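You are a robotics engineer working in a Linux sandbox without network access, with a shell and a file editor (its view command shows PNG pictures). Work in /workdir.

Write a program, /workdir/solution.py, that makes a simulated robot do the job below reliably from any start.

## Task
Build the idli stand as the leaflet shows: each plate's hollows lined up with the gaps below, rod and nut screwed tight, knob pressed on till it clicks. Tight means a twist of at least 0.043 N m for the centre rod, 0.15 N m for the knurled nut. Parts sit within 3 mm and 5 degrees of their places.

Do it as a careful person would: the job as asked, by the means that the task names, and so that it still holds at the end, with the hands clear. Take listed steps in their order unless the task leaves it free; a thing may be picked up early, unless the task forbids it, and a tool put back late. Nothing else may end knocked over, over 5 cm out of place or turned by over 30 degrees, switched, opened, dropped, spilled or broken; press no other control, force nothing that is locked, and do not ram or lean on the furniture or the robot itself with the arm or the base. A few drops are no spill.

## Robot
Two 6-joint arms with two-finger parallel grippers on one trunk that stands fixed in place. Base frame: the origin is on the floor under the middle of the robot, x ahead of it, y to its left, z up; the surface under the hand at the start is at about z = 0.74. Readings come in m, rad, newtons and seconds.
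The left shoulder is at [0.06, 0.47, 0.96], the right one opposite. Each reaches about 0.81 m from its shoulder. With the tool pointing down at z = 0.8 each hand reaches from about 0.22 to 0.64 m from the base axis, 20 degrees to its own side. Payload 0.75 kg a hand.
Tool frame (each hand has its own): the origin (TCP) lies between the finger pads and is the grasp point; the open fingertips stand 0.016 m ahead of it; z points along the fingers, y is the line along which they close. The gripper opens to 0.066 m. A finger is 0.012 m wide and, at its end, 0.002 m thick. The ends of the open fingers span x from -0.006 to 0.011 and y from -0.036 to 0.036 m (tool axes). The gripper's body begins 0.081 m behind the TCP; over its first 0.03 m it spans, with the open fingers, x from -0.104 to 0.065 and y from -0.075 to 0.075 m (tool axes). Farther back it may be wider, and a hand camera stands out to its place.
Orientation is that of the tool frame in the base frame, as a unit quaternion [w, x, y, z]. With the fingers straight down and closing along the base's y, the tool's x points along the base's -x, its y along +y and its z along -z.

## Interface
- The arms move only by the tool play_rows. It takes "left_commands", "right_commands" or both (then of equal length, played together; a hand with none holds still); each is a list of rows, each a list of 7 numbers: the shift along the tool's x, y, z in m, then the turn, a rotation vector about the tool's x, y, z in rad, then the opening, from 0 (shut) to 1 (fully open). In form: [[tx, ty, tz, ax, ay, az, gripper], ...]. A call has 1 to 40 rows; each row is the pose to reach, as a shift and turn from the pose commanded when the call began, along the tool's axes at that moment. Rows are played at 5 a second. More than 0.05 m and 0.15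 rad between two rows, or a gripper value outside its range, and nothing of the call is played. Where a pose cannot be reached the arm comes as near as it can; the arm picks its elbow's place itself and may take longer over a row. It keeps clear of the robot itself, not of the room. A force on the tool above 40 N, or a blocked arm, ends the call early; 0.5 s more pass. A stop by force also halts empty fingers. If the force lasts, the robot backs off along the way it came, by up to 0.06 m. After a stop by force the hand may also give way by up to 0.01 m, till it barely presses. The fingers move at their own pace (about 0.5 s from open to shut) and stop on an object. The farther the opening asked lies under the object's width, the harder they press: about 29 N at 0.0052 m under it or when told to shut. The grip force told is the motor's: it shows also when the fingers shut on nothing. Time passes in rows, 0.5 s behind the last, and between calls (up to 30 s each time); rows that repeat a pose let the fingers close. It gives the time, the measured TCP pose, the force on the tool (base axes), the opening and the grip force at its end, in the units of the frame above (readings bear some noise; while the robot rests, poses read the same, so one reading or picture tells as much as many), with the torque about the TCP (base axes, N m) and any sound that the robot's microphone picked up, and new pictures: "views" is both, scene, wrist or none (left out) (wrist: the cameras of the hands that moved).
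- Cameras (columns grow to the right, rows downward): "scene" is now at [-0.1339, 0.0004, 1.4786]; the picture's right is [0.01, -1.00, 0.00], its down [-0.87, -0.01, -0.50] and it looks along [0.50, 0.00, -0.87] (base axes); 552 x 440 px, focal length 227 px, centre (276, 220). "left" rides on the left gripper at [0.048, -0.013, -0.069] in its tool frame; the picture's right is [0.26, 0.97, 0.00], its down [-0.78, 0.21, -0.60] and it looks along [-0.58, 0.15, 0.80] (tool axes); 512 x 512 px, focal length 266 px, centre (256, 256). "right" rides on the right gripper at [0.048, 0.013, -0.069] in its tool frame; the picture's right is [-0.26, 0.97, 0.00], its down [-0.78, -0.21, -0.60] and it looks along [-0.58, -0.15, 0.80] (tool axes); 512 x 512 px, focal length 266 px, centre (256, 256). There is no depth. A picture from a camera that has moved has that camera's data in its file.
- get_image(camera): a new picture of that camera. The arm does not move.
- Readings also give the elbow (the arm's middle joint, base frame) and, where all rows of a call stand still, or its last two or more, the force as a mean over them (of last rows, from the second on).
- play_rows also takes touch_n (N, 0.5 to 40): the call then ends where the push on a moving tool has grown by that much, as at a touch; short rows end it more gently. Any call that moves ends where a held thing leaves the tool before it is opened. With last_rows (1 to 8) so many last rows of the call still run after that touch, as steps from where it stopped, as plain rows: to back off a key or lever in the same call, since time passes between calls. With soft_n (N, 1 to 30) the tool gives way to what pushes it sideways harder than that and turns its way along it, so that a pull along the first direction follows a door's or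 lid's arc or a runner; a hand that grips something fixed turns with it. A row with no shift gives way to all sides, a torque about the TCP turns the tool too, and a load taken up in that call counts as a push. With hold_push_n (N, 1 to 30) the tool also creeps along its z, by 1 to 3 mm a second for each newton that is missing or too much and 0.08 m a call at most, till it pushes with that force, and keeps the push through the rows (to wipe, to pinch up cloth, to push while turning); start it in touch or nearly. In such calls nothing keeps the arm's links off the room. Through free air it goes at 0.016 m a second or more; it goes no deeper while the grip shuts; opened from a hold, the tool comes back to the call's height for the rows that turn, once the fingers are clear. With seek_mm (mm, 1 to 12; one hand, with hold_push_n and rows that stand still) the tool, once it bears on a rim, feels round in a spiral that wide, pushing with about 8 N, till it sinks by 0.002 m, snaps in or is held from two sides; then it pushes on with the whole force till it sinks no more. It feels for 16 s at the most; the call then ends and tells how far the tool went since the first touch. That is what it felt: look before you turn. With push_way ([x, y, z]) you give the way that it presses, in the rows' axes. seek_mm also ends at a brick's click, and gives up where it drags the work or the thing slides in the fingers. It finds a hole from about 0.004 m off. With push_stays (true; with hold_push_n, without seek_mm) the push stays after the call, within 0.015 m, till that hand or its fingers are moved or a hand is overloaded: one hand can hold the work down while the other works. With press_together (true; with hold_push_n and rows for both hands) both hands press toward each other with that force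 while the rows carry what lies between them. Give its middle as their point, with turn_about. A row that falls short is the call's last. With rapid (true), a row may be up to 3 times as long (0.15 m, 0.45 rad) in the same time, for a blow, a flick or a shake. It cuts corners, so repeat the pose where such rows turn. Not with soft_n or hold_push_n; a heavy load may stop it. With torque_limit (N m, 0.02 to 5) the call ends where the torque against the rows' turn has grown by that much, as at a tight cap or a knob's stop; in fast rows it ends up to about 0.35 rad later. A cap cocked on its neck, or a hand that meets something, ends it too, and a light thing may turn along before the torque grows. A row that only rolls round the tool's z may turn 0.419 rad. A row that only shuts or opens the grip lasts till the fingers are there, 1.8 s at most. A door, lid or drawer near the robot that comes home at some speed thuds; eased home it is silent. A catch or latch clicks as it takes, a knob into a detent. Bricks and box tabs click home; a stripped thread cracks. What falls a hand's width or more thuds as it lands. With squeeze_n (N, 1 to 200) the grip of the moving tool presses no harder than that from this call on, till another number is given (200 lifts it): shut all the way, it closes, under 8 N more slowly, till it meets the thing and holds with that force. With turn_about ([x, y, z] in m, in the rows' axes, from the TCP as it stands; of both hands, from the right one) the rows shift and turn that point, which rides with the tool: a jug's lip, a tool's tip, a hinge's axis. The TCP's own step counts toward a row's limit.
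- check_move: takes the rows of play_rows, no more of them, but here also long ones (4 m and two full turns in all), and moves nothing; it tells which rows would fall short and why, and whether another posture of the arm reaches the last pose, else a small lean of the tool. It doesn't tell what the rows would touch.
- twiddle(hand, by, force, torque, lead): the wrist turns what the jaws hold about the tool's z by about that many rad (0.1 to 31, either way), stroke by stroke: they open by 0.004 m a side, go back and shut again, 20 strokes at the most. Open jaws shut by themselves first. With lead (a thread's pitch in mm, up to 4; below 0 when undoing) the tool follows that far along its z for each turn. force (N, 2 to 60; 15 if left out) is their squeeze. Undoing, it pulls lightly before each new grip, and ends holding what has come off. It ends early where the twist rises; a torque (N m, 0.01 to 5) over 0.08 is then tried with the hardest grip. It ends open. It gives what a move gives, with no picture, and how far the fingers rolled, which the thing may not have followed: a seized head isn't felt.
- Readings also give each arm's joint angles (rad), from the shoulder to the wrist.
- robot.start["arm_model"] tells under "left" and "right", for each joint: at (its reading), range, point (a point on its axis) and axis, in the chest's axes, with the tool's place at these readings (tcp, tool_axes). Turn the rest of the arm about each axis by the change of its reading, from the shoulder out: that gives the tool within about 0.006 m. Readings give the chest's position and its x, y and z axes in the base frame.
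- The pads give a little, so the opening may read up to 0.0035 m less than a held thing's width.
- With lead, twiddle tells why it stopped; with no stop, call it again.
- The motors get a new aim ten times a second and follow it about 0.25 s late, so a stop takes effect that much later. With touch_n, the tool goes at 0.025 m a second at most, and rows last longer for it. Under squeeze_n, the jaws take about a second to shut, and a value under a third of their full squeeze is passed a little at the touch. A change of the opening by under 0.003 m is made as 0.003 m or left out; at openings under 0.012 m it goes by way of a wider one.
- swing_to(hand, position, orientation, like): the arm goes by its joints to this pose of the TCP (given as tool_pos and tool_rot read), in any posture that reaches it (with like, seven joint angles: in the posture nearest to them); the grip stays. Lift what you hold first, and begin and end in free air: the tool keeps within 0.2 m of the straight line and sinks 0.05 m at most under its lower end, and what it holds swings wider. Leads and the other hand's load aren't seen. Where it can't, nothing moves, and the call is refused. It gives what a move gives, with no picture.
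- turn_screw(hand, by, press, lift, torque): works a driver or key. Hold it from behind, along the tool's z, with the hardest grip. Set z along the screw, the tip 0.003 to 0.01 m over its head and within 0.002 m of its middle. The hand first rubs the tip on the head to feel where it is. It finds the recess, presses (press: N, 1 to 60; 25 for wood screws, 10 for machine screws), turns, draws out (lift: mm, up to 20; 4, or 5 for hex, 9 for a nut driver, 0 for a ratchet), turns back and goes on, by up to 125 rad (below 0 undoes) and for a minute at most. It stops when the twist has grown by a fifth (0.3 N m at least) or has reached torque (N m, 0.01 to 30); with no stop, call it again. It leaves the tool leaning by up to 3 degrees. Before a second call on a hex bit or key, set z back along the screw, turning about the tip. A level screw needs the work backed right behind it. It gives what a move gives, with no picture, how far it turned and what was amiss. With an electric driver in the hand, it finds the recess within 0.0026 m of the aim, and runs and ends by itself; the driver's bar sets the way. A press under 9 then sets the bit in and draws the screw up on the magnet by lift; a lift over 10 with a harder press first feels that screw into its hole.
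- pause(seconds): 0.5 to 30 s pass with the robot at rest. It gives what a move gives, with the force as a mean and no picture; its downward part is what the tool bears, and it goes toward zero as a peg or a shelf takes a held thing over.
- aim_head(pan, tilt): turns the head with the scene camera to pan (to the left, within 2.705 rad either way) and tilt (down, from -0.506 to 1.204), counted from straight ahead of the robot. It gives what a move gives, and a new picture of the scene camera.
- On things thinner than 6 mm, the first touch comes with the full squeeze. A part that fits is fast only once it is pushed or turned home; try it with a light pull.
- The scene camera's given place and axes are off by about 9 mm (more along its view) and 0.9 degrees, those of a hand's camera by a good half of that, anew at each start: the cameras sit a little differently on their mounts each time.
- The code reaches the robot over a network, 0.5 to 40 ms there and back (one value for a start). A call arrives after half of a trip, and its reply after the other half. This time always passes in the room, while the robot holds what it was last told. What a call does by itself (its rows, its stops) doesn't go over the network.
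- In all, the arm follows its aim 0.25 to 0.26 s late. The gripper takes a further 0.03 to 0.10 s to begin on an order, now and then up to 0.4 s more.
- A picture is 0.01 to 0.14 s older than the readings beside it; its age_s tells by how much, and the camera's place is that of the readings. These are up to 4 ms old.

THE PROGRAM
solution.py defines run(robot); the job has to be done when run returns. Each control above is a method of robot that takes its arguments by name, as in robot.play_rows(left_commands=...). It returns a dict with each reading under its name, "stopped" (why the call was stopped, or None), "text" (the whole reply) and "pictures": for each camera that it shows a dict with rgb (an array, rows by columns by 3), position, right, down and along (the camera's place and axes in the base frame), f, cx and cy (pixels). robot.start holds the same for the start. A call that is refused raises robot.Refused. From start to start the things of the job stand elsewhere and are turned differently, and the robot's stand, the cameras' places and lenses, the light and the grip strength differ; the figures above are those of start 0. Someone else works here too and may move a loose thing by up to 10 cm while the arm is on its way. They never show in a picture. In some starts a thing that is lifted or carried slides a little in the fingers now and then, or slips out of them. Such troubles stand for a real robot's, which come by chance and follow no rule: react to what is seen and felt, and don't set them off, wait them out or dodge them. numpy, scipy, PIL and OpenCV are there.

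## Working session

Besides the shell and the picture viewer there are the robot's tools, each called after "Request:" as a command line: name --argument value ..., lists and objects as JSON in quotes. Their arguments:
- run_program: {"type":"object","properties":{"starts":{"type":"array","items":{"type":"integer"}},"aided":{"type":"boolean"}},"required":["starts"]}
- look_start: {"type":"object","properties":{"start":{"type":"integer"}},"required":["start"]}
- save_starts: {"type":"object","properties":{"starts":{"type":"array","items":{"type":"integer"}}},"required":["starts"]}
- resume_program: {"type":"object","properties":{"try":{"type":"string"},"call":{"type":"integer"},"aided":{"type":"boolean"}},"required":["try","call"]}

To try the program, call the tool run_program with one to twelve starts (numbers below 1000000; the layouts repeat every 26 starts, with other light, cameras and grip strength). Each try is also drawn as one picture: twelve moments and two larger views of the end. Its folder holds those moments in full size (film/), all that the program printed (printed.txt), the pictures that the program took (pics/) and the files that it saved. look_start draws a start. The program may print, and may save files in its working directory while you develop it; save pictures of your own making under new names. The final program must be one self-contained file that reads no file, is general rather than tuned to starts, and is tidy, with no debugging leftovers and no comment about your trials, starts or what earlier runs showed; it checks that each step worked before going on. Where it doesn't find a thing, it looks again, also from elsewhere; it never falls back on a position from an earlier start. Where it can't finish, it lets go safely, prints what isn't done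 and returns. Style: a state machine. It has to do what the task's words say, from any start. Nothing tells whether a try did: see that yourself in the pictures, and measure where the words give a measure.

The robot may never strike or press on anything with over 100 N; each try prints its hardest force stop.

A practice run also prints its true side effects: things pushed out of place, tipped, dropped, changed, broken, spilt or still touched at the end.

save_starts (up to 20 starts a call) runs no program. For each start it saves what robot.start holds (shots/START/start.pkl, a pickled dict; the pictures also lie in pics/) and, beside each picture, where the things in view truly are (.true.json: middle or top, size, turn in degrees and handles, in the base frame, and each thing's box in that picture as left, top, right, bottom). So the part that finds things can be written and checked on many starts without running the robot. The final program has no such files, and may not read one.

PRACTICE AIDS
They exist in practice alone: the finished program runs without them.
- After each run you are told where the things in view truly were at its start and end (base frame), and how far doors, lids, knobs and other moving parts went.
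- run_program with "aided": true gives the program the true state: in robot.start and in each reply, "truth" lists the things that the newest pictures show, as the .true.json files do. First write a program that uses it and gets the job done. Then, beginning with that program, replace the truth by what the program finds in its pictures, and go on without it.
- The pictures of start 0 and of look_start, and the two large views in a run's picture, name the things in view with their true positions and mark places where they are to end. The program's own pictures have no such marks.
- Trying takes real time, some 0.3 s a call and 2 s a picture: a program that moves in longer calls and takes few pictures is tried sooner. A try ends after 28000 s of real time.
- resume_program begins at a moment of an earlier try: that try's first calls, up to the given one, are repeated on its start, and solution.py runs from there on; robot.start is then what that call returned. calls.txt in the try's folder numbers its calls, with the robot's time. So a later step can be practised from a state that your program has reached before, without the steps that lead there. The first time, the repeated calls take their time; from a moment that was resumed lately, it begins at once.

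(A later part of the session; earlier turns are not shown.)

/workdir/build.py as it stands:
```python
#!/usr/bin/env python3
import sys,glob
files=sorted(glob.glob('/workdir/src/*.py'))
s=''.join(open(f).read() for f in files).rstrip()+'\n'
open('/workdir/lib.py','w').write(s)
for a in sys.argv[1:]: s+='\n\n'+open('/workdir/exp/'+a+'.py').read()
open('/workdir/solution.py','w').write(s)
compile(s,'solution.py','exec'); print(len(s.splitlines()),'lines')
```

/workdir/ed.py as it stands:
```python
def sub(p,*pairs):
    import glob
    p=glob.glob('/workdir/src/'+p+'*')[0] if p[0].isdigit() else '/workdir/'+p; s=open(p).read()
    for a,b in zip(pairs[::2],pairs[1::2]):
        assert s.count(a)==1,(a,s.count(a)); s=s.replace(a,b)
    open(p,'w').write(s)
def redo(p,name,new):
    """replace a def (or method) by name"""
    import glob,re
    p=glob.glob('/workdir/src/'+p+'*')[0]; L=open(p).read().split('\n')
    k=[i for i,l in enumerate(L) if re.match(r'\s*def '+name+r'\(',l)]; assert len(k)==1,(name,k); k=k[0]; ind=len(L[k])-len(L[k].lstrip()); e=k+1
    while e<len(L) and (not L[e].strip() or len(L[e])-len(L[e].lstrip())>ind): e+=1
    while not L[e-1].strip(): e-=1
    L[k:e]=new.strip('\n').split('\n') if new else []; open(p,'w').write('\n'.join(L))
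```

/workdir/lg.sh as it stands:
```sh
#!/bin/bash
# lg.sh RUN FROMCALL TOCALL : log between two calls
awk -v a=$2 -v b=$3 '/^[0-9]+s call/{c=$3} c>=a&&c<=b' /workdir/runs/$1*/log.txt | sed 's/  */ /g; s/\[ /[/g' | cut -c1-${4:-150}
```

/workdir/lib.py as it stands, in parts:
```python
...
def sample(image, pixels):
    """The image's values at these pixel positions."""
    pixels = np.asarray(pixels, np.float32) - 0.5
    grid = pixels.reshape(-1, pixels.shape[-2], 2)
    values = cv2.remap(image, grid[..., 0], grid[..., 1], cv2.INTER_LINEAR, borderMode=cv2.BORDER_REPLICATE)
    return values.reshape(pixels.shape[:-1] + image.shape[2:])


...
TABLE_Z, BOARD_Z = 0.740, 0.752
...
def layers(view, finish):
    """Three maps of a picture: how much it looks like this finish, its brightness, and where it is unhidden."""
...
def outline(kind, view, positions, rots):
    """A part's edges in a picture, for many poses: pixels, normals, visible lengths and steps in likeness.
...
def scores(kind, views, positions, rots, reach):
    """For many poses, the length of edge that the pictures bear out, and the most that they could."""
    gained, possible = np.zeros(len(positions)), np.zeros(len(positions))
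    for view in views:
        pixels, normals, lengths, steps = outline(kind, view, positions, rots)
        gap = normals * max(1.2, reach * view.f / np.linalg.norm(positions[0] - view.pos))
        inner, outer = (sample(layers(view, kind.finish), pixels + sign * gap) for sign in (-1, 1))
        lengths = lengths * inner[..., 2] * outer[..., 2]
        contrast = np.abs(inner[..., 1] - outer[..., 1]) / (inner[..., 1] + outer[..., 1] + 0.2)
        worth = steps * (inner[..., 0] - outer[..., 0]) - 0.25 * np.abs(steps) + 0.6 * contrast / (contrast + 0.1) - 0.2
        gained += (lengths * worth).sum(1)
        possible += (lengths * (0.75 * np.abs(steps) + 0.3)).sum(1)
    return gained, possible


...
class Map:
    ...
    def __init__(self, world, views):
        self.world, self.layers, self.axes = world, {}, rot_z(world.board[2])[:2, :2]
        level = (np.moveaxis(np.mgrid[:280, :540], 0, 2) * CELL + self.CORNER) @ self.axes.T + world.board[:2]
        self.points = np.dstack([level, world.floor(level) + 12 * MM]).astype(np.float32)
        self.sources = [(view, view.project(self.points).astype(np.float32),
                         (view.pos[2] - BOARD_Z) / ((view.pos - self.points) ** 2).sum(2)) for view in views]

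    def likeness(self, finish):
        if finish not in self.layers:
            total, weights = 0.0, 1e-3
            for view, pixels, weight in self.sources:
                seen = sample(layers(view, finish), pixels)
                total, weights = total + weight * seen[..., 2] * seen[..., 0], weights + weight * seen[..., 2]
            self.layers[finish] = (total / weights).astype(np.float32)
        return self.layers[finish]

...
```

```bash
cd /workdir && grep -h "lower z" runs/038_start{0,4,6,11,12}/log.txt | sed 's/  */ /g; s/\[ /[/g' | cut -c1-170 | head -90
```

```text
 lower z769.7 False [-0.9 0.2 1.5] free3.5 776:1/4 772:0/3 771:2/7 771:4/10
 lower z770.8 False [0.2 1.8 1.8] free-0.8 774:-1/-2 773:1/5 773:3/9
 lower z786.9 False [0.5 0.7 1.7] free1.3 792:-0/-1 789:-0/-1 789:2/2 789:4/6
 lower z936.6 False [1.6 -1.7 5.6] free3.6 949:1/0 942:-3/2 942:-0/5 942:3/8
 lower z941.2 False [3.1 1.2 0.9] free-5.6 949:-4/-1 943:-5/-3 942:-1/5 942:1/2 942:3/5
 lower z973.5 True [0.6 0.3 -1. ] free0.7 980:-1/-2 978:-0/2 976:1/3 973:-1/1
 lower z947.5 True [0.6 0.7 -0.7] free0.7 968:1/1 962:1/3 957:2/3 950:1/2 947:-0/2
 lower z814.5 True [0.1 0.6 -1.1] free0.7 924:1/1 898:0/2 875:3/2 849:2/3 822:0/0 813:-1/0
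 lower z805.5 False [1.1 -0.5 5.4] free0.7 811:-0/1 811:2/3 811:5/4
 lower z970.9 True [-0.3 -0.2 -0.5] free2.4 976:-1/-1 973:-1/2 972:1/3 970:1/4
 lower z944.9 True [-1.2 0.7 -0. ] free2.4 965:1/3 959:2/3 953:2/3 946:1/2 945:2/2
 lower z824.9 True [-1.1 1.4 -1.7] free2.4 920:2/4 895:2/3 871:2/4 846:3/3 828:3/0 826:3/1 823:2/1
 lower z815.9 False [-0.8 1.6 5.1] free2.4 821:3/2 821:5/5 821:7/6
 lower z973.4 True [0.6 0.1 -1. ] free1.4 983:3/-0 982:6/2 980:6/3 977:6/2 976:6/3 972:5/2
 lower z947.4 True [-0.3 0.3 -2.6] free1.4 967:5/2 960:4/1 955:6/3 952:4/3 949:4/2 948:5/3 945:3/2
 lower z842.4 True [0. 0.1 0.5] free1.4 922:6/2 897:6/3 870:3/3 848:6/3 845:4/2 843:4/2
 lower z833.4 False [1. -1.4 5.5] free1.4 839:3/2 839:5/3 839:7/4 839:9/6
 lower z972.6 False [0.5 0.2 4.9] free-1.3 982:2/3 979:1/2 978:3/3
 lower z972.6 True [-0.1 -0.5 -1.2] free-1.3 971:-1/2
 lower z946.6 False [-0.3 0.5 15.8] free-1.3 968:2/3 962:2/4
 lower z946.6 False [0.2 0.2 10.1] free-1.3 957:2/3
 lower z946.6 True [-0.1 0.1 0.3] free-1.3 950:2/3 948:2/2 947:2/3
 lower z854.6 False [-0.1 0.1 92.3] free-1.3
 lower z845.6 False [-0.1 0.1 101.3] free-1.3
 lower z769.5 False [0.6 0.4 2.1] free-1.2 772:-0/-2 772:2/2
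 lower z972.7 True [1.3 0.6 0.1] free3.0 980:1/-1 977:0/3 974:0/2 973:1/4
 lower z946.7 True [0.4 0.4 -1.6] free3.0 966:-0/2 962:2/3 956:2/4 950:2/3 947:2/3 945:2/4
 lower z854.7 True [0.4 0.8 -0.2] free3.0 922:3/3 896:2/4 870:2/2 856:2/2 855:2/3
 lower z845.7 False [0.6 0.6 4.9] free3.0 851:1/2 851:4/4 851:6/10
 lower z974.4 True [-0.4 -0.3 0.4] free2.8 981:0/2 978:-0/2 975:-0/2
 lower z948.4 True [-0.4 0.9 -1.6] free2.8 969:0/2 963:0/2 956:-1/1 951:-0/3 949:1/2 947:0/2
 lower z871.4 True [-0.9 0.1 -0.1] free2.8 923:2/3 897:1/2 871:-0/2
 lower z862.4 False [-0.2 0.2 5.2] free2.8 868:-1/2 868:2/4 868:5/7
 lower z972.5 True [-0.4 -0.1 -0.9] free-0.9 978:-0/2 972:-4/0
 lower z946.5 True [0.1 -1.3 -1.7] free-0.9 970:0/4 964:1/4 958:1/4 952:0/3 947:1/4 945:0/4
 lower z882.5 True [-0.6 -0.4 0.2] free-0.9 920:1/3 895:0/3 883:0/2
 lower z873.5 False [-0.1 -1.2 5.5] free-0.9 880:1/4 879:2/6
 lower z975.6 True [0.4 0. -1.2] free3.6 981:-1/3 979:-1/2 977:0/2 974:-0/2
 lower z949.6 True [-0.2 -0.2 -1.4] free3.6 968:-1/3 962:-0/3 956:-0/3 950:-0/4 948:-0/4
 lower z900.6 True [0.1 0.1 0.3] free3.6 923:-1/4 901:0/3
 lower z891.6 False [0.8 0.4 5.1] free3.6 897:-0/3 897:2/9
 lower z973.6 True [-0.5 -1.6 -0.1] free1.3 981:-2/-1 979:-1/1 978:1/3 975:1/3 973:2/4
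 lower z947.6 False [-0.1 -1.9 18.1] free1.3 968:2/4 966:6/8
 lower z947.6 False [0.1 -0.8 3.4] free1.3 955:1/3 951:3/5
 lower z947.6 True [-0.8 0.1 -1.4] free1.3
 lower z911.6 True [0. -0.9 -3.2] free1.3 925:2/4 914:3/4 912:3/4 908:1/3
 lower z902.6 False [-0. -1.4 5.3] free1.3 908:3/6
 lower z973.7 True [-0.7 1.4 -2.2] free0.9 982:1/3 980:1/2 978:2/3 975:2/3 972:0/1
 lower z947.7 True [-0.6 0.5 -0.1] free0.9 966:1/3 962:3/2 955:2/3 951:3/4 948:2/2
 lower z926.7 True [-0.1 0. -0.2] free0.9 929:3/3 926:2/3
 lower z917.7 False [-0.1 -0.5 5.5] free0.9 924:2/3 923:5/4
 lower z769.4 False [1.3 -0.3 1.8] free-2.6 776:1/2 772:-0/2 771:2/6 771:4/11
 lower z973.1 True [0.1 0.6 -2.3] free-0.1 978:-1/4 975:-1/3 971:-2/3
 lower z947.1 True [0.2 0.4 -2. ] free-0.1 966:-1/3 960:-1/4 954:-2/4 950:1/6 945:-2/4
 lower z939.1 True [0.2 0.5 -1.7] free-0.1 937:-2/3
 lower z930.1 False [0.5 -0.9 4.9] free-0.1 935:-1/4 935:2/7 935:5/8
 lower z966.5 True [-0.5 -0.7 -1.8] free0.7 975:1/3 971:-0/4 969:1/6 967:1/4 965:1/4
 lower z945.5 False [-1.1 0.1 8.7] free0.7 959:1/4 954:2/4
 lower z945.5 True [-1.6 -0.1 -0.8] free0.7 945:-1/2
 lower z947.5 True [-1.6 -0.1 -2.8] free0.7
 lower z938.5 False [-1.5 0.5 5. ] free0.7 944:0/4 943:3/9
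 lower z973.6 True [-0.1 -0.4 0.1] free0.8 977:-3/-1 975:-2/1 974:-1/3
 lower z962.1 False [1.1 -2.1 3.4] free0.8 968:0/2 966:3/8
 lower z962.1 True [0. 0.2 -2. ] free0.8
 lower z964.1 True [0. 0.2 -4. ] free0.8
 lower z955.1 False [0.6 -1.1 4.9] free0.8 960:1/3 960:4/7
 lower z984.8 False [1.8 -0.6 3.9] free-0.6 991:-1/3 989:0/6 989:3/7
 lower z984.8 True [-0.6 -0.2 -2.8] free-0.6 982:-1/2
 lower z983.8 True [-0.6 -0.2 -1.8] free-0.6
 lower z974.8 False [1.3 1.4 4.5] free-0.6 979:-1/3 979:2/8 979:4/11
 lower z987.9 False [1. 1.8 4.5] free3.8 994:-1/3 993:0/5 993:2/8 992:4/9
 lower z769.4 False [1. -0.9 1.4] free1.1 775:0/1 771:-0/4 771:2/8 771:3/8
 lower z787.1 False [1.8 0.8 0.8] free-0.7 789:-1/-2 788:1/2 788:3/9
 lower z937.3 False [0.7 -0.2 5.3] free3.2 946:-3/1 944:-2/2 943:-0/7 943:2/13
 lower z941.5 False [2.3 1.2 1.5] free3.2 954:-3/-1 949:-3/1 943:-3/3 943:2/11 943:3/13
 lower z972.9 False [1.2 0.2 7.6] free-2.3 982:3/-0 981:4/1
 lower z972.9 False [0.5 -0.4 0.5] free-2.3 974:1/1 974:3/0 973:4/2
 lower z972.9 True [0.1 0.2 -2.5] free-2.3
 lower z946.9 False [0.5 -0.3 20.8] free-2.3 968:4/2
 lower z946.9 False [0.5 -0.1 12.9] free-2.3 960:3/2
 lower z946.9 False [0.4 -0.2 7.9] free-2.3 955:4/2
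 lower z946.9 False [0.3 -0.7 1.8] free-2.3 949:3/0 949:4/2
 lower z946.9 True [0.6 -0.8 -1.6] free-2.3
 lower z813.9 False [0.4 -1.2 111.5] free-2.3 925:5/2
 lower z804.9 False [0.4 -1.2 120.5] free-2.3
 lower z781.1 False [1.2 0.6 1.9] free-0.1 784:-1/-0 783:1/1 783:3/4
 lower z973.6 True [0.3 0.5 -0.7] free0.0 983:3/-1 977:0/2 975:1/0 973:1/0
 lower z947.6 True [0.5 -0.3 -0.1] free0.0 968:2/2 962:2/2 957:3/2 951:3/3 949:3/1 948:4/2
 lower z814.6 True [0.4 -0.6 -1.6] free0.0 922:3/2 897:3/3 872:3/1 847:3/2 822:3/-1 817:2/-1 815:3/-0 813:2/-0
 lower z805.6 False [0.5 -0.6 5.6] free0.0 811:4/0 811:6/3
```

```bash
cd /workdir && cat > /tmp/e.py <<'E'
from ed import *
sub('38','''                         (view.pos[2] - BOARD_Z) / ((view.pos - self.points) ** 2).sum(2)) for view in views]''',
'''                         np.float32((view.pos[2] - BOARD_Z) / ((view.pos - self.points) ** 2).sum(2))) for view in views]''',
'''                seen = sample(layers(view, finish), pixels)
''','''                seen = sample(layers(view, finish), pixels)
                view.maps.clear()
''')
sub('37','''    gained, possible = np.zeros(len(positions)), np.zeros(len(positions))
    for view in views:
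        pixels, normals, lengths, steps = outline(kind, view, positions, rots)
''','''    gained, possible = np.zeros(len(positions)), np.zeros(len(positions))
    for view, first in itertools.product(views, range(0, len(positions), 150)):
        batch = slice(first, first + 150)
        pixels, normals, lengths, steps = outline(kind, view, positions[batch], rots[batch])
''','''        gained += (lengths * worth).sum(1)
        possible += (lengths''','''        gained[batch] += (lengths * worth).sum(1)
        possible[batch] += (lengths''')
E
python3 /tmp/e.py 2>&1 || PYTHONPATH=/workdir python3 /tmp/e.py; ./build.py && OMP_NUM_THREADS=1 python3 /tmp/mem.py
```

```text
1920 lines
start (10, 10)
import (98, 99)
views (116, 116) uint8
map (153, 157)
plate (156, 181)
foot (164, 181)
socket (164, 181)
sleeve (162, 183)
nut (159, 183)
6.681609392166138
locate nut (187, 187) 1.0586252212524414
locate plate (187, 187) 1.3738410472869873
```

```bash
cd /workdir && ./lg.sh 038_start3 0 260 170 | grep -v "settle\|grip \|lower\|pic " | head -90
```

```text
0s call 0 CALIBRATE built 0
 >> taken
 calibrated [495.5 -106.5 14.1] 0.13
92s call 39 SURVEY built 0
 found plate [569. 68.5 770. ] y0 m0.00
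 found plate [576.5 244.6 770. ] y0 m0.00
 found plate [401.7 -545.9 758. ] y0 m0.00
 found plate [633.3 -520.6 770. ] y0 m0.00
 found plate [373.7 303.8 770. ] y0 m0.00
 found foot [535.5 -106. 774. ] y64 m0.00
 found sleeve [315.9 2.9 747.4] y0 m0.00
 found sleeve [343.4 -100.7 759.4] y0 m0.00
 found sleeve [404. -425.9 759.4] y0 m0.00
 found sleeve [368.7 -338.4 759.4] y0 m0.00
 found sleeve [675.6 -114. 747.4] y0 m0.00
 found rod [393.7 16. 902. ] y0 m0.00
 found washer [497.4 -241.4 763.3] y0 m0.78
 found nut [562.2 -210.5 759.5] y-0 m0.76
 found knob [379.5 -222. 772.6] y-0 m0.43
188s call 52 CHOOSE built 0
 plan right foot [535.5 -106. 774. ] y64 m0.00 pitch 0.78 cost 2.1 
188s call 52 PICK built 0
 saw foot [535.7 -105.7 773.9] y61 m0.66 ERR [-0.8 0. ] dy-0 tt0 z[0.752, 0.78]
 saw foot [535.7 -105.8 773.7] y61 m0.58 ERR [-0.8 0. ] dy-0 tt0 z[0.752, 0.78]
247s call 69 SET_DOWN built 0
 >> stopped in row 7 (right hand): the held thing left the tool; the commanded pose is now the measured one
 !! c72 b0 SET_DOWN: the right arm was stopped: stopped in row 7 (right hand): the held thing left the tool; the commanded pose is now the measured one
252s call 72 RECOVER built 0
255s call 74 SURVEY built 0
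 found plate [576.5 244.6 770. ] y0 m0.00
 found plate [569. 68.5 770. ] y0 m0.00
 found plate [401.7 -545.9 758. ] y0 m0.00
 found plate [633.3 -520.6 770. ] y0 m0.00
 found plate [373.7 303.8 770. ] y0 m0.00
 found foot [533.5 -108. 774. ] y64 m0.00
 found sleeve [315.9 2.9 747.4] y0 m0.00
 found sleeve [368.7 -338.4 759.4] y0 m0.00
 found sleeve [404. -425.9 759.4] y0 m0.00
 found sleeve [343.4 -100.7 759.4] y0 m0.00
 found sleeve [675.6 -112. 747.4] y0 m0.00
 found rod [393.7 18. 902. ] y0 m0.00
 found washer [497.4 -241.4 763.3] y0 m0.78
 found nut [562.2 -210.5 759.5] y-0 m0.76
 found knob [379.5 -222. 772.6] y-0 m0.43
351s call 110 CHOOSE built 0
 plan right foot [533.5 -108. 774. ] y64 m0.00 pitch 0.78 cost 2.3 
351s call 110 PICK built 0
 saw foot [532.2 -107.4 773.8] y62 m0.68 ERR [-0.3 0.1] dy0 tt0 z[0.752, 0.78]
 saw foot [532.3 -107.4 773.6] y62 m0.53 ERR [-0.2 0.1] dy0 tt0 z[0.752, 0.78]
388s call 121 SET_DOWN built 0
 !! c121 b0 SET_DOWN: no clear way for the right arm
388s call 121 RECOVER built 0
390s call 122 SET_DOWN built 0
 hold [6.4 0.2 13.7] by [0. 0.2 -0.5] [-0.6 -0.8 -0.7] m0.34 ERR [-0.5 -0.7] dy1 tt0 z[0.794, 0.823]
410s call 136 CHOOSE built 0
 plan left plate [569. 68.5 770. ] y0 m0.00 pitch 0.52 cost 0.2 aside plate [573.5 34.6 770. ] y-30 m0.00
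410s call 136 PICK built 0
 saw plate [568.3 69.7 770.2] y41 m0.43 ERR [0.3 0.7] dy-0 tt0 z[0.752, 0.776]
 saw plate [568.3 69.7 770.1] y41 m0.43 ERR [0.3 0.7] dy-0 tt0 z[0.752, 0.776]
452s call 157 SET_DOWN built 0
 hold [4.5 -0. 14.2] by [-0.2 -0. -0.4] [-0.3 -0.1 -1.3] m0.55 ERR [0.5 0.7] dy1 tt1 z[0.794, 0.82]
469s call 169 CHOOSE built 0
 plan left plate [573.1 34.3 770. ] y10 m0.00 pitch 0.52 cost 0.1 aside plate [573.5 34.6 770. ] y10 m0.00
469s call 169 PICK built 0
 saw plate [572.9 35.1 769.9] y10 m0.37 ERR [-0.1 1.1] dy0 tt0 z[0.752, 0.776]
 saw plate [572.9 35. 770.2] y10 m0.38 ERR [-0.1 1. ] dy0 tt0 z[0.752, 0.776]
498s call 188 SET_DOWN built 0
 travel miss [-2. 1.5 -5. ]
 hold [4. 0.1 14. ] by [-0.1 0.1 0.2] [-0.2 0.1 0. ] m0.58 ERR [0.7 -0.1] dy-0 tt1 z[0.791, 0.817]
516s call 201 CHOOSE built 0
 plan left plate [574.9 33. 770. ] y20 m0.00 pitch 0.52 cost 0.0 aside plate [573.5 34.6 770. ] y20 m0.00
516s call 201 PICK built 0
 saw plate [577.8 31.9 770.1] y20 m0.41 ERR [0.8 0.9] dy-0 tt0 z[0.752, 0.776]
 saw plate [577.8 31.7 770.1] y20 m0.36 ERR [0.8 0.7] dy-0 tt0 z[0.752, 0.776]
540s call 216 SET_DOWN built 0
 travel miss [-1.4 1.1 -5.4]
 hold [5.4 0.1 13.8] by [0.1 0.1 0.1] [1. -0.3 1.6] m0.56 ERR [-0.1 -0.1] dy0 tt0 z[0.791, 0.816]
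554s call 226 CHOOSE built 0
 plan left plate [573.7 33.5 770. ] y20 m0.00 pitch 0.52 cost 0.0 aside plate [573.5 34.6 770. ] y20 m0.00
554s call 226 PICK built 0
 saw plate [573.3 34.2 770.1] y19 m0.36 ERR [0.3 0.2] dy1 tt0 z[0.752, 0.776]
 saw plate [573.5 34.3 770. ] y19 m0.44 ERR [0.5 0.3] dy1 tt0 z[0.752, 0.776]
572s call 237 SET_DOWN built 0
 hold [5.2 0.1 14.2] by [-1.1 0.1 0.1] [0.8 -0.2 1.7] m0.54 ERR [0.5 0.4] dy0 tt0 z[0.796, 0.822]
588s call 248 CHOOSE built 0
 plan left plate [574.4 34.4 770. ] y20 m0.00 pitch 0.52 cost 0.0 aside plate [573.5 34.6 770. ] y20 m0.00
588s call 248 PICK built 0
 saw plate [574.1 34.6 770.1] y20 m0.43 ERR [0.1 0.6] dy-0 tt0 z[0.752, 0.776]
 saw plate [574.2 34.5 770. ] y20 m0.45 ERR [0.2 0.5] dy-0 tt0 z[0.752, 0.776]
```

```bash
cd /workdir && ./lg.sh 038_start0 60 230 170 | grep -v "pic " | head -120
```

```text
239s call 67 SET_DOWN built 0
 hold [3. -0. 12.3] by [0.7 -0. 0.4] [0. -0. 0.] m0.46 ERR [-0.9 0.2] tt0 z[0.796, 0.811]
 settle [-1. -0.5 -1. ] 0.3deg
 lower z769.7 False [-0.9 0.2 1.5] free3.5 776:1/4 772:0/3 771:2/7 771:4/10
 grip 30 z771.4 F[5.1 2.5 -1.5] Tz-0.06 gap30.4 fg0.0
256s call 78 CHOOSE built 0
 plan right sleeve [367.4 -12.5 759.4] y0 m0.00 pitch 0.13 cost 0.0 aside sleeve [514. -360.2 759.4] y20 m0.00
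256s call 78 PICK built 0
 saw sleeve [366.3 -12.6 759.4] y0 m0.29 ERR [-0.7 -0.6] tt0 z[0.752, 0.767]
 saw sleeve [366. -12.2 759.5] y0 m0.56 ERR [-1. -0.2] tt0 z[0.752, 0.767]
 settle [1. 0.2 2.3] 0.2deg
 settle [-0.2 -0.4 -0.4] 0.1deg
 grip 0 z772.9 F[-4.4 -6.8 2.4] Tz0.01 gap14.5 fg29.0
289s call 94 SET_DOWN built 0
 hold [3.6 -0. 13.1] by [0.2 -0. 0.1] [0. -1.2 0. ] m0.48 ERR [-0.8 -0.5] tt0 z[0.797, 0.812]
 settle [0.2 -0.9 -0.1] 0.2deg
 lower z770.8 False [0.2 1.8 1.8] free-0.8 774:-1/-2 773:1/5 773:3/9
 grip 30 z772.8 F[0.1 0.4 -0.2] Tz0.01 gap30.4 fg0.0
308s call 105 CHOOSE built 0
 plan right foot [533.4 -0.2 774. ] y64 m0.00 pitch 0.52 cost 0.4 
308s call 105 PICK built 0
 saw foot [534. 0.4 773.9] y60 m0.67 ERR [-1.5 0.4] dy0 tt0 z[0.752, 0.78]
 saw foot [534. 0.4 773.9] y60 m0.64 ERR [-1.5 0.4] dy0 tt0 z[0.752, 0.78]
 settle [0.1 -0.6 -0.9] 0.2deg
 settle [-0.4 0.1 0.3] 0.3deg
 grip 0 z788.9 F[-12.8 -12.2 3.2] Tz0.06 gap22.6 fg29.1
330s call 114 SET_DOWN built 0
 hold [6. -0.3 13.8] by [-0.4 -0.3 0.2] [0.6 -0.4 1.2] m0.54 ERR [-1.1 -0.1] dy0 tt0 z[0.794, 0.823]
 settle [1.4 1.1 -1.5] 0.5deg
 lower z786.9 False [0.5 0.7 1.7] free1.3 792:-0/-1 789:-0/-1 789:2/2 789:4/6
 grip 39 z788.7 F[3.1 2.3 -1.9] Tz0.07 gap38.6 fg0.0
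349s call 125 INSPECT built 1
 stand foot [373.8 -89.6 773.8] y-0 m0.52 ERR [-2. -0.3] dy-0 tt0 z[0.752, 0.78] mis0.0
353s call 127 CHOOSE built 1
 plan left rod [393.2 125.6 902. ] y0 m0.00 pitch 0.52 cost 1.1 
353s call 127 PICK built 1
 stand foot [373.6 -90.8 773.9] y-0 m0.61 ERR [-2.1 -1.5] dy-0 tt0 z[0.752, 0.78] mis0.0
 saw rod [393.5 124.8 902. ] y0 m0.59 ERR [-1.5 -0.2] tt0 z[0.752, 0.938]
 saw rod [393.5 124.8 902. ] y0 m0.59 ERR [-1.5 -0.2] tt0 z[0.752, 0.938]
 settle [-0.2 -0.3 -1.1] 0.2deg
 settle [-0.4 -0.1 -0.3] 0.4deg
 grip 0 z914.6 F[-0.2 0.5 4.3] Tz-0.13 gap7.0 fg29.3
390s call 140 PLANT_ROD built 1
 travel miss [-2.9 0.3 -4.1]
 hold [3.4 0.1 12.5] by [-0. 0.1 -0. ] [-0.1 -0. 0. ] m0.32 ERR [-1.9 -0.9] tt0 z[0.821, 1.007]
 stand foot [373.1 -90.5 774. ] y-0 m0.52 ERR [-2.6 -1.2] dy-0 tt0 z[0.752, 0.78] mis0.0
 settle [-0.2 -0.3 -0.5] 0.3deg
 lower z936.6 False [1.6 -1.7 5.6] free3.6 949:1/0 942:-3/2 942:-0/5 942:3/8
 lower z941.2 False [3.1 1.2 0.9] free-5.6 949:-4/-1 943:-5/-3 942:-1/5 942:1/2 942:3/5
 grip 23 z946.2 F[-5.2 9. -3.8] Tz0.00 gap23.0 fg0.1
418s call 158 SCREW built 2
 stand foot [376.9 -87.6 773.9] y-3 m0.54 ERR [-1.5 -0.9] dy0 tt0 z[0.752, 0.78] mis0.0
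 settle [0.1 -0.3 0.4] 0.2deg
 grip 0 z948.3 F[-2.2 -3.2 2. ] Tz0.00 gap7.0 fg29.0
 roll 5.35 -> 2.69 [377.1 -87.2 946.3] F[2. 3.8 15.5] Tz-0.02 gap7.1 fg28.6
 grip 18 z946.4 F[-1.1 -1.3 -1.5] Tz0.03 gap18.0 fg0.0
 roll -5.34 -> -2.64 [377.3 -87.1 947. ] F[-1.3 -1.2 -2.8] Tz0.01 gap18.0 fg0.0
 settle [-0.5 -0.4 1. ] 0.7deg
 grip 0 z947.0 F[3.1 4.3 0.7] Tz0.00 gap7.1 fg29.0
 roll 5.35 -> 2.69 [377.4 -86.5 945.3] F[-1.2 -1.1 10.4] Tz-0.04 gap7.1 fg28.7
 grip 18 z945.4 F[2.5 3.6 0.6] Tz0.02 gap18.0 fg0.0
 roll -5.35 -> -2.65 [377.6 -86.4 946.6] F[-0.5 -0.9 -0.4] Tz0.00 gap18.0 fg0.2
 settle [-0.2 -0.4 0.5] 0.3deg
 grip 0 z946.5 F[7.4 9. 0.4] Tz0.03 gap6.8 fg29.3
 roll 5.36 -> 2.69 [377.1 -87.6 944.8] F[0.7 0.8 12.9] Tz-0.04 gap7.1 fg29.1
 grip 18 z945.0 F[6.6 8.4 2.6] Tz0.00 gap18.0 fg0.2
 roll -5.35 -> -2.66 [377.4 -87.3 945. ] F[1.6 2.9 -0.4] Tz0.01 gap18.0 fg0.0
 settle [-0.5 -0.2 0.8] 0.3deg
 grip 0 z945.1 F[-0.1 -0.2 -0.1] Tz0.00 gap7.0 fg29.0
 roll 5.36 -> 2.69 [377.2 -87.2 943.1] F[-2.8 -4.1 8.6] Tz-0.01 gap7.1 fg29.4
 grip 18 z943.2 F[1.7 2.1 0.5] Tz0.01 gap18.0 fg0.0
 roll -5.35 -> -2.65 [377.6 -87.1 943.1] F[-2. -3.5 -2.9] Tz0.04 gap18.0 fg0.1
 settle [-0.3 0.4 0.5] 0.4deg
 grip 0 z944.4 F[6.9 8.8 -0.2] Tz0.03 gap7.0 fg29.5
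 roll 5.36 -> 2.69 [376.5 -88.6 942.9] F[-6.2 -6.4 7.7] Tz-0.03 gap7.1 fg29.0
 grip 18 z942.9 F[2.8 3.9 -0.1] Tz-0.03 gap18.0 fg0.0
 roll -5.36 -> -2.66 [376.8 -88.1 943.1] F[1.1 1.1 -0.8] Tz0.01 gap18.0 fg0.0
 settle [0. 0.5 0.6] 0.4deg
 grip 0 z943.1 F[-0.1 0. 0.1] Tz0.01 gap7.0 fg29.3
 roll 5.37 -> 2.69 [376.5 -87.6 941.5] F[-0.7 -1.1 9.6] Tz-0.02 gap7.1 fg29.7
 grip 18 z941.4 F[1.8 1.7 -0.7] Tz0.03 gap18.0 fg0.1
 roll -5.36 -> -2.67 [376.6 -88. 941.1] F[2. 2.3 -0.4] Tz-0.02 gap18.0 fg0.1
 settle [0.3 -0.5 -0.7] 0.7deg
 grip 0 z944.2 F[2.5 3. -0.5] Tz0.04 gap7.0 fg29.4
 roll 5.36 -> 2.69 [376.9 -87.7 941.3] F[3.7 4.7 14.3] Tz-0.03 gap7.1 fg28.6
 grip 18 z941.2 F[3.4 4.4 1.1] Tz-0.02 gap18.0 fg0.0
 roll -5.36 -> -2.66 [376.9 -87.2 941.2] F[-2.1 -2.2 -1.2] Tz0.01 gap18.0 fg0.0
 settle [-0. -0.4 0.3] 0.3deg
 grip 0 z941.4 F[-2.9 -3.8 -0.7] Tz0.03 gap7.0 fg28.5
 roll 5.36 -> 2.69 [376.9 -88.1 933.1] F[6.3 6.7 12.2] Tz0.00 gap7.0 fg29.0
 grip 18 z933.1 F[5. 6.1 1.4] Tz-0.04 gap17.9 fg0.1
 roll -5.36 -> -2.66 [377.2 -87.5 932.9] F[5.4 6.9 1.2] Tz-0.05 gap17.9 fg0.0
 settle [0.2 -0.3 0.3] 0.3deg
 grip 0 z940.4 F[1.5 1.6 2.2] Tz0.01 gap7.0 fg29.1
 roll 5.35 -> 2.69 [377.2 -88.5 933.5] F[-2.1 -3.7 3.1] Tz0.07 gap5.1 fg29.3
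 grip 18 z933.3 F[3.9 5.2 0.5] Tz0.00 gap18.0 fg0.0
 roll -5.33 -> -2.64 [378.3 -89.6 932.8] F[7.5 8.7 1.6] Tz-0.02 gap18.2 fg0.1
 settle [0.6 -0.2 0.9] 0.6deg
 grip 0 z940.2 F[-4.7 -6.6 -0.1] Tz0.03 gap7.0 fg29.0
 >> stopped in row 6 (right hand): the torque grew by the amount asked; the commanded pose is now the measured one
 roll 5.36 -> -0.82 [376.4 -85.4 935.5] F[0.6 -0.9 -0.5] Tz-0.02 gap7.0 fg28.6
 grip 18 z935.6 F[-2.2 -3. -1.9] Tz-0.01 gap17.9 fg0.1
 roll -1.84 -> -2.65 [377. -85.5 935.8] F[-0.6 -1.1 -1.3] Tz0.02 gap17.9 fg0.2
 settle [0. 0.3 -0.9] 0.2deg
 grip 0 z942.9 F[6.8 8.8 -0.6] Tz-0.03 gap7.1 fg28.8
 >> stopped in row 14 (right hand): the held thing left the tool; the commanded pose is now the measured one
 !! c247 b2 SCREW: the right arm was stopped: stopped in row 14 (right hand): the held thing left the tool; the commanded pose is now the measured one
```

```bash
cd /workdir && ./lg.sh 038_start0 240 330 170 | grep -v "pic \|found" | head -40; for s in 4 6 11 12 1; do echo "== $s"; awk '/SCREW built 2/{p=1} /CHOOSE built 2/{p=0} p' runs/038_start$s/log.txt | grep "stand\|roll 5\|roll [0-9]\|>>" | sed 's/  */ /g; s/\[ /[/g' | cut -c1-110; done
```

```text
615s call 247 RECOVER built 2
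 grip 16 z934.1 F[0.9 1.7 -0.3] Tz0.01 gap16.0 fg0.1
620s call 250 SURVEY built 2
735s call 292 CHOOSE built 2
 plan left rod [393.5 124.8 902. ] y0 m0.59 pitch 0.52 cost 1.1 
735s call 292 SCREW built 2
 stand foot [385. -94.5 773.9] y103 m0.56 ERR [-1.9 -0.7] dy-0 tt0 z[0.752, 0.78] mis0.0
 settle [-0.7 -0.1 0.4] 0.4deg
 grip 0 z941.0 F[-4.5 -5.1 0.4] Tz-0.03 gap6.8 fg29.0
 >> stopped in row 11 (right hand): the torque grew by the amount asked; the commanded pose is now the measured one
 roll 5.36 -> 0.83 [385. -95.1 934.2] F[-5.2 -6.6 -0.2] Tz0.02 gap6.8 fg28.6
 grip 18 z935.6 F[-5.7 -6.9 -2.3] Tz-0.01 gap17.9 fg0.1
 roll -3.49 -> -2.65 [386.2 -94.5 935. ] F[3.3 3.1 0.3] Tz-0.01 gap17.9 fg0.1
 settle [-0.4 -0.1 0.2] 0.1deg
 grip 0 z942.2 F[3.8 4.1 -1.2] Tz0.03 gap7.1 fg29.1
 >> stopped in row 5 (right hand): the torque grew by the amount asked; the commanded pose is now the measured one
 roll 5.36 -> -1.39 [385.7 -95.6 938.7] F[0.7 1.7 -0.6] Tz-0.01 gap7.0 fg28.9
 grip 23 z938.8 F[0.8 1.1 0.1] Tz-0.01 gap23.0 fg0.0
800s call 325 INSPECT built 2
 stand foot [384.5 -95.1 773.8] y103 m0.51 ERR [-1.3 -0.5] dy-1 tt0 z[0.752, 0.78] mis0.0
805s call 327 CHOOSE built 2
 plan left plate [578.8 349.9 770. ] y0 m0.00 pitch 0.91 cost 1.3 
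805s call 327 PICK built 2
 stand foot [384. -95.8 773.9] y104 m0.51 ERR [-1.7 -1.2] dy-0 tt0 z[0.752, 0.78] mis0.0
 saw plate [579.2 349.9 770.2] y10 m0.36 ERR [-1.8 -0.1] dy0 tt0 z[0.752, 0.776]
 saw plate [579.2 350.1 770.4] y10 m0.30 ERR [-1.8 0.1] dy0 tt0 z[0.752, 0.776]
 settle [0. 0.5 0.8] 0.2deg
 settle [-0.2 0.2 -0.1] 0.2deg
 grip 0 z783.6 F[-0.9 0.9 3.6] Tz-0.11 gap20.6 fg29.3
== 4
 stand foot [347. 64.7 773.9] y28 m0.54 ERR [-10.1 2. ] dy0 tt0 z[0.752, 0.78] mis0.0
 roll 5.38 -> 2.69 [347.6 64. 946.7] F[-2.4 4. 10. ] Tz0.01 gap7.0 fg32.8
 roll 5.38 -> 2.69 [345.5 65.4 945.7] F[-1.8 3.3 10.4] Tz0.02 gap7.0 fg33.1
 roll 5.37 -> 2.69 [346.6 64.7 944.5] F[-4.6 6.5 8.7] Tz0.07 gap7.0 fg32.6
 roll 5.37 -> 2.69 [346.5 64.6 943.8] F[-5.8 8.2 9. ] Tz0.02 gap7.0 fg32.9
 roll 5.37 -> 2.70 [347.3 64.2 943.1] F[-0.4 0.1 11.9] Tz0.04 gap6.9 fg32.9
 roll 5.38 -> 2.70 [346.2 65.3 941.7] F[2.3 -3.4 16.1] Tz0.00 gap7.0 fg32.5
 roll 5.38 -> 2.69 [347.3 64.8 940.7] F[-2.5 2.6 10. ] Tz0.01 gap6.9 fg32.7
 >> stopped in row 5 (left hand): the torque grew by the amount asked; the commanded pose is now the measured 
 roll 5.37 -> -1.58 [346.1 64.5 939.9] F[1.8 -1.9 0. ] Tz-0.02 gap6.9 fg32.7
 >> stopped in row 4 (left hand): the torque grew by the amount asked; the commanded pose is now the measured 
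 roll 5.37 -> -1.62 [344.1 65.5 938.9] F[2. -1.7 0.3] Tz0.01 gap6.9 fg32.8
 stand foot [343.8 66.8 773.8] y31 m0.52 ERR [-10.7 1.7] dy-0 tt0 z[0.752, 0.78] mis0.0
== 6
 stand foot [326.1 9.4 773.9] y-0 m0.42 ERR [0.4 -4.9] dy-0 tt0 z[0.752, 0.78] mis0.0
 roll 5.41 -> 2.69 [326.4 8.6 947.8] F[-4. 7.2 8.3] Tz0.00 gap6.8 fg33.1
 roll 5.41 -> 2.69 [325.7 9.2 944.4] F[-0.8 -0.1 11.8] Tz0.03 gap7.0 fg32.8
 roll 5.41 -> 2.69 [326.4 8.7 945.1] F[-0.9 2. 12. ] Tz0.05 gap7.0 fg33.0
 roll 5.41 -> 2.69 [326.4 8.8 944. ] F[-5.5 9.6 10. ] Tz-0.03 gap6.8 fg33.4
 roll 5.41 -> 2.69 [326.8 8.3 943.3] F[1.6 -3.3 13.6] Tz0.00 gap6.8 fg33.4
 roll 5.41 -> 2.69 [326.5 7.8 943.5] F[1.6 -2.5 13.2] Tz0.02 gap7.0 fg33.6
 roll 5.41 -> 2.68 [325.9 8.3 940. ] F[-3.6 6.6 9.1] Tz0.07 gap7.0 fg32.9
 >> stopped in row 3 (left hand): the torque grew by the amount asked; the commanded pose is now the measured 
 roll 5.41 -> -2.47 [327.5 9.5 940.4] F[-0.9 2.8 -0.5] Tz-0.01 gap7.0 fg33.3
 >> stopped in row 2 (left hand): the torque grew by the amount asked; the commanded pose is now the measured 
 roll 5.41 -> -2.41 [327.1 8.8 939.8] F[1.4 -1.4 0.9] Tz0.02 gap7.0 fg32.6
 stand foot [326. 8.2 773.8] y4 m0.55 ERR [-0.6 -4.6] dy0 tt0 z[0.752, 0.78] mis0.0
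== 11
 stand foot [324.4 108.9 773.8] y-1 m0.61 ERR [-2.1 0.5] dy1 tt0 z[0.752, 0.78] mis0.0
 roll 5.41 -> 2.70 [324.6 108.9 945.8] F[-1.2 1. 11.2] Tz0.06 gap7.1 fg26.3
 roll 5.41 -> 2.69 [324.5 108.7 947.3] F[-4.1 5.5 10.9] Tz0.00 gap7.1 fg26.1
 roll 5.41 -> 2.70 [325.2 109.1 945.1] F[-0.6 -0.1 13.2] Tz0.05 gap7.0 fg26.5
 roll 5.41 -> 2.69 [325.2 108.8 944.6] F[-0.3 0.9 11.2] Tz-0.02 gap7.1 fg26.4
 roll 5.40 -> 2.69 [323.6 108.3 942.7] F[-2.7 4.7 9.2] Tz0.00 gap7.1 fg26.0
 roll 5.40 -> 2.69 [323.7 108. 941.5] F[-2.4 2.2 11.5] Tz0.06 gap7.0 fg25.7
 roll 5.41 -> 2.68 [323.9 108. 942. ] F[-2.3 2.5 11.4] Tz0.12 gap7.2 fg26.3
 >> stopped in row 3 (left hand): the torque grew by the amount asked; the commanded pose is now the measured 
 roll 5.41 -> -2.49 [324.1 108.3 939.6] F[-0.9 0.9 0.2] Tz0.01 gap7.1 fg26.1
 >> stopped in row 3 (left hand): the torque grew by the amount asked; the commanded pose is now the measured 
 roll 5.41 -> -2.50 [324.4 108.5 940.3] F[0.9 -4.1 2.2] Tz0.01 gap7.0 fg26.0
 stand foot [323.8 108.8 773.8] y-2 m0.60 ERR [-1.8 0.1] dy1 tt0 z[0.752, 0.78] mis0.0
== 12
 stand foot [323.5 -41. 773.9] y-0 m0.54 ERR [-0.3 -2.3] dy-0 tt0 z[0.752, 0.78] mis0.0
 roll 5.39 -> 2.69 [324.3 -40.6 947.6] F[1.8 2.8 14.6] Tz-0.02 gap7.0 fg28.1
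 roll 5.39 -> 2.70 [324. -41.5 947.4] F[-5. -8.1 8.4] Tz0.04 gap7.0 fg28.2
 roll 5.39 -> 2.69 [323.6 -41.7 944.8] F[4.3 5.8 16. ] Tz0.00 gap7.0 fg27.6
 roll 5.38 -> 2.69 [323.6 -41. 943.9] F[-1.6 -3.3 9.4] Tz0.01 gap7.0 fg28.0
 roll 5.39 -> 2.69 [323.1 -41.3 942.4] F[-1.5 -2.7 9.1] Tz-0.03 gap6.8 fg28.1
 roll 5.39 -> 2.69 [324. -41.7 942.9] F[-0.5 -1.8 9.4] Tz0.01 gap7.0 fg28.1
 roll 5.39 -> 2.70 [323.7 -40.9 941.7] F[-4.6 -6.4 10.7] Tz0.06 gap6.8 fg27.9
 >> stopped in row 3 (right hand): the torque grew by the amount asked; the commanded pose is now the measured
 roll 5.39 -> -2.48 [323.9 -41.6 941.5] F[-1.3 -1.7 -0.2] Tz0.07 gap7.0 fg27.7
 >> stopped in row 3 (right hand): the torque grew by the amount asked; the commanded pose is now the measured
 roll 5.39 -> -2.42 [323.2 -42.1 939.6] F[-1.3 -1.8 0.6] Tz0.01 gap7.0 fg28.6
 stand foot [321.9 -43. 773.9] y2 m0.33 ERR [-1.3 -2.6] dy-0 tt0 z[0.752, 0.78] mis0.0
== 1
 stand foot [436.4 84.9 773.8] y79 m0.54 ERR [-2. 0.1] dy0 tt0 z[0.752, 0.78] mis0.0
 roll 5.51 -> 2.69 [437.3 85.2 946.5] F[4.3 -4.8 15.4] Tz0.04 gap6.7 fg32.5
 roll 5.51 -> 2.69 [436.5 84.2 945. ] F[0.8 -0.6 11. ] Tz-0.02 gap6.7 fg32.8
 roll 5.51 -> 2.69 [437.7 83.9 944.2] F[7.3 -6.9 13.9] Tz0.03 gap7.0 fg33.3
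 roll 5.50 -> 2.69 [436.7 85.3 943.4] F[-0.4 0.2 9.7] Tz-0.01 gap6.8 fg33.3
 roll 5.50 -> 2.69 [437.8 85.5 941.4] F[-4.7 6.5 8.6] Tz0.01 gap7.0 fg33.2
 roll 5.50 -> 2.69 [437.9 85.5 940.7] F[-4.6 6. 7.6] Tz0.01 gap7.0 fg33.3
 >> stopped in row 13 (left hand): the torque grew by the amount asked; the commanded pose is now the measured
 roll 5.50 -> 2.07 [436.7 85.1 940.9] F[-9.2 10.5 1.1] Tz0.01 gap7.0 fg33.8
 >> stopped in row 2 (left hand): the torque grew by the amount asked; the commanded pose is now the measured 
 roll 5.50 -> -2.70 [437.9 85.7 940.1] F[1.5 -1.3 0. ] Tz0.03 gap7.0 fg33.0
 stand foot [437.4 84.6 773.8] y81 m0.45 ERR [-1.5 -0.1] dy0 tt0 z[0.752, 0.78] mis0.0
```

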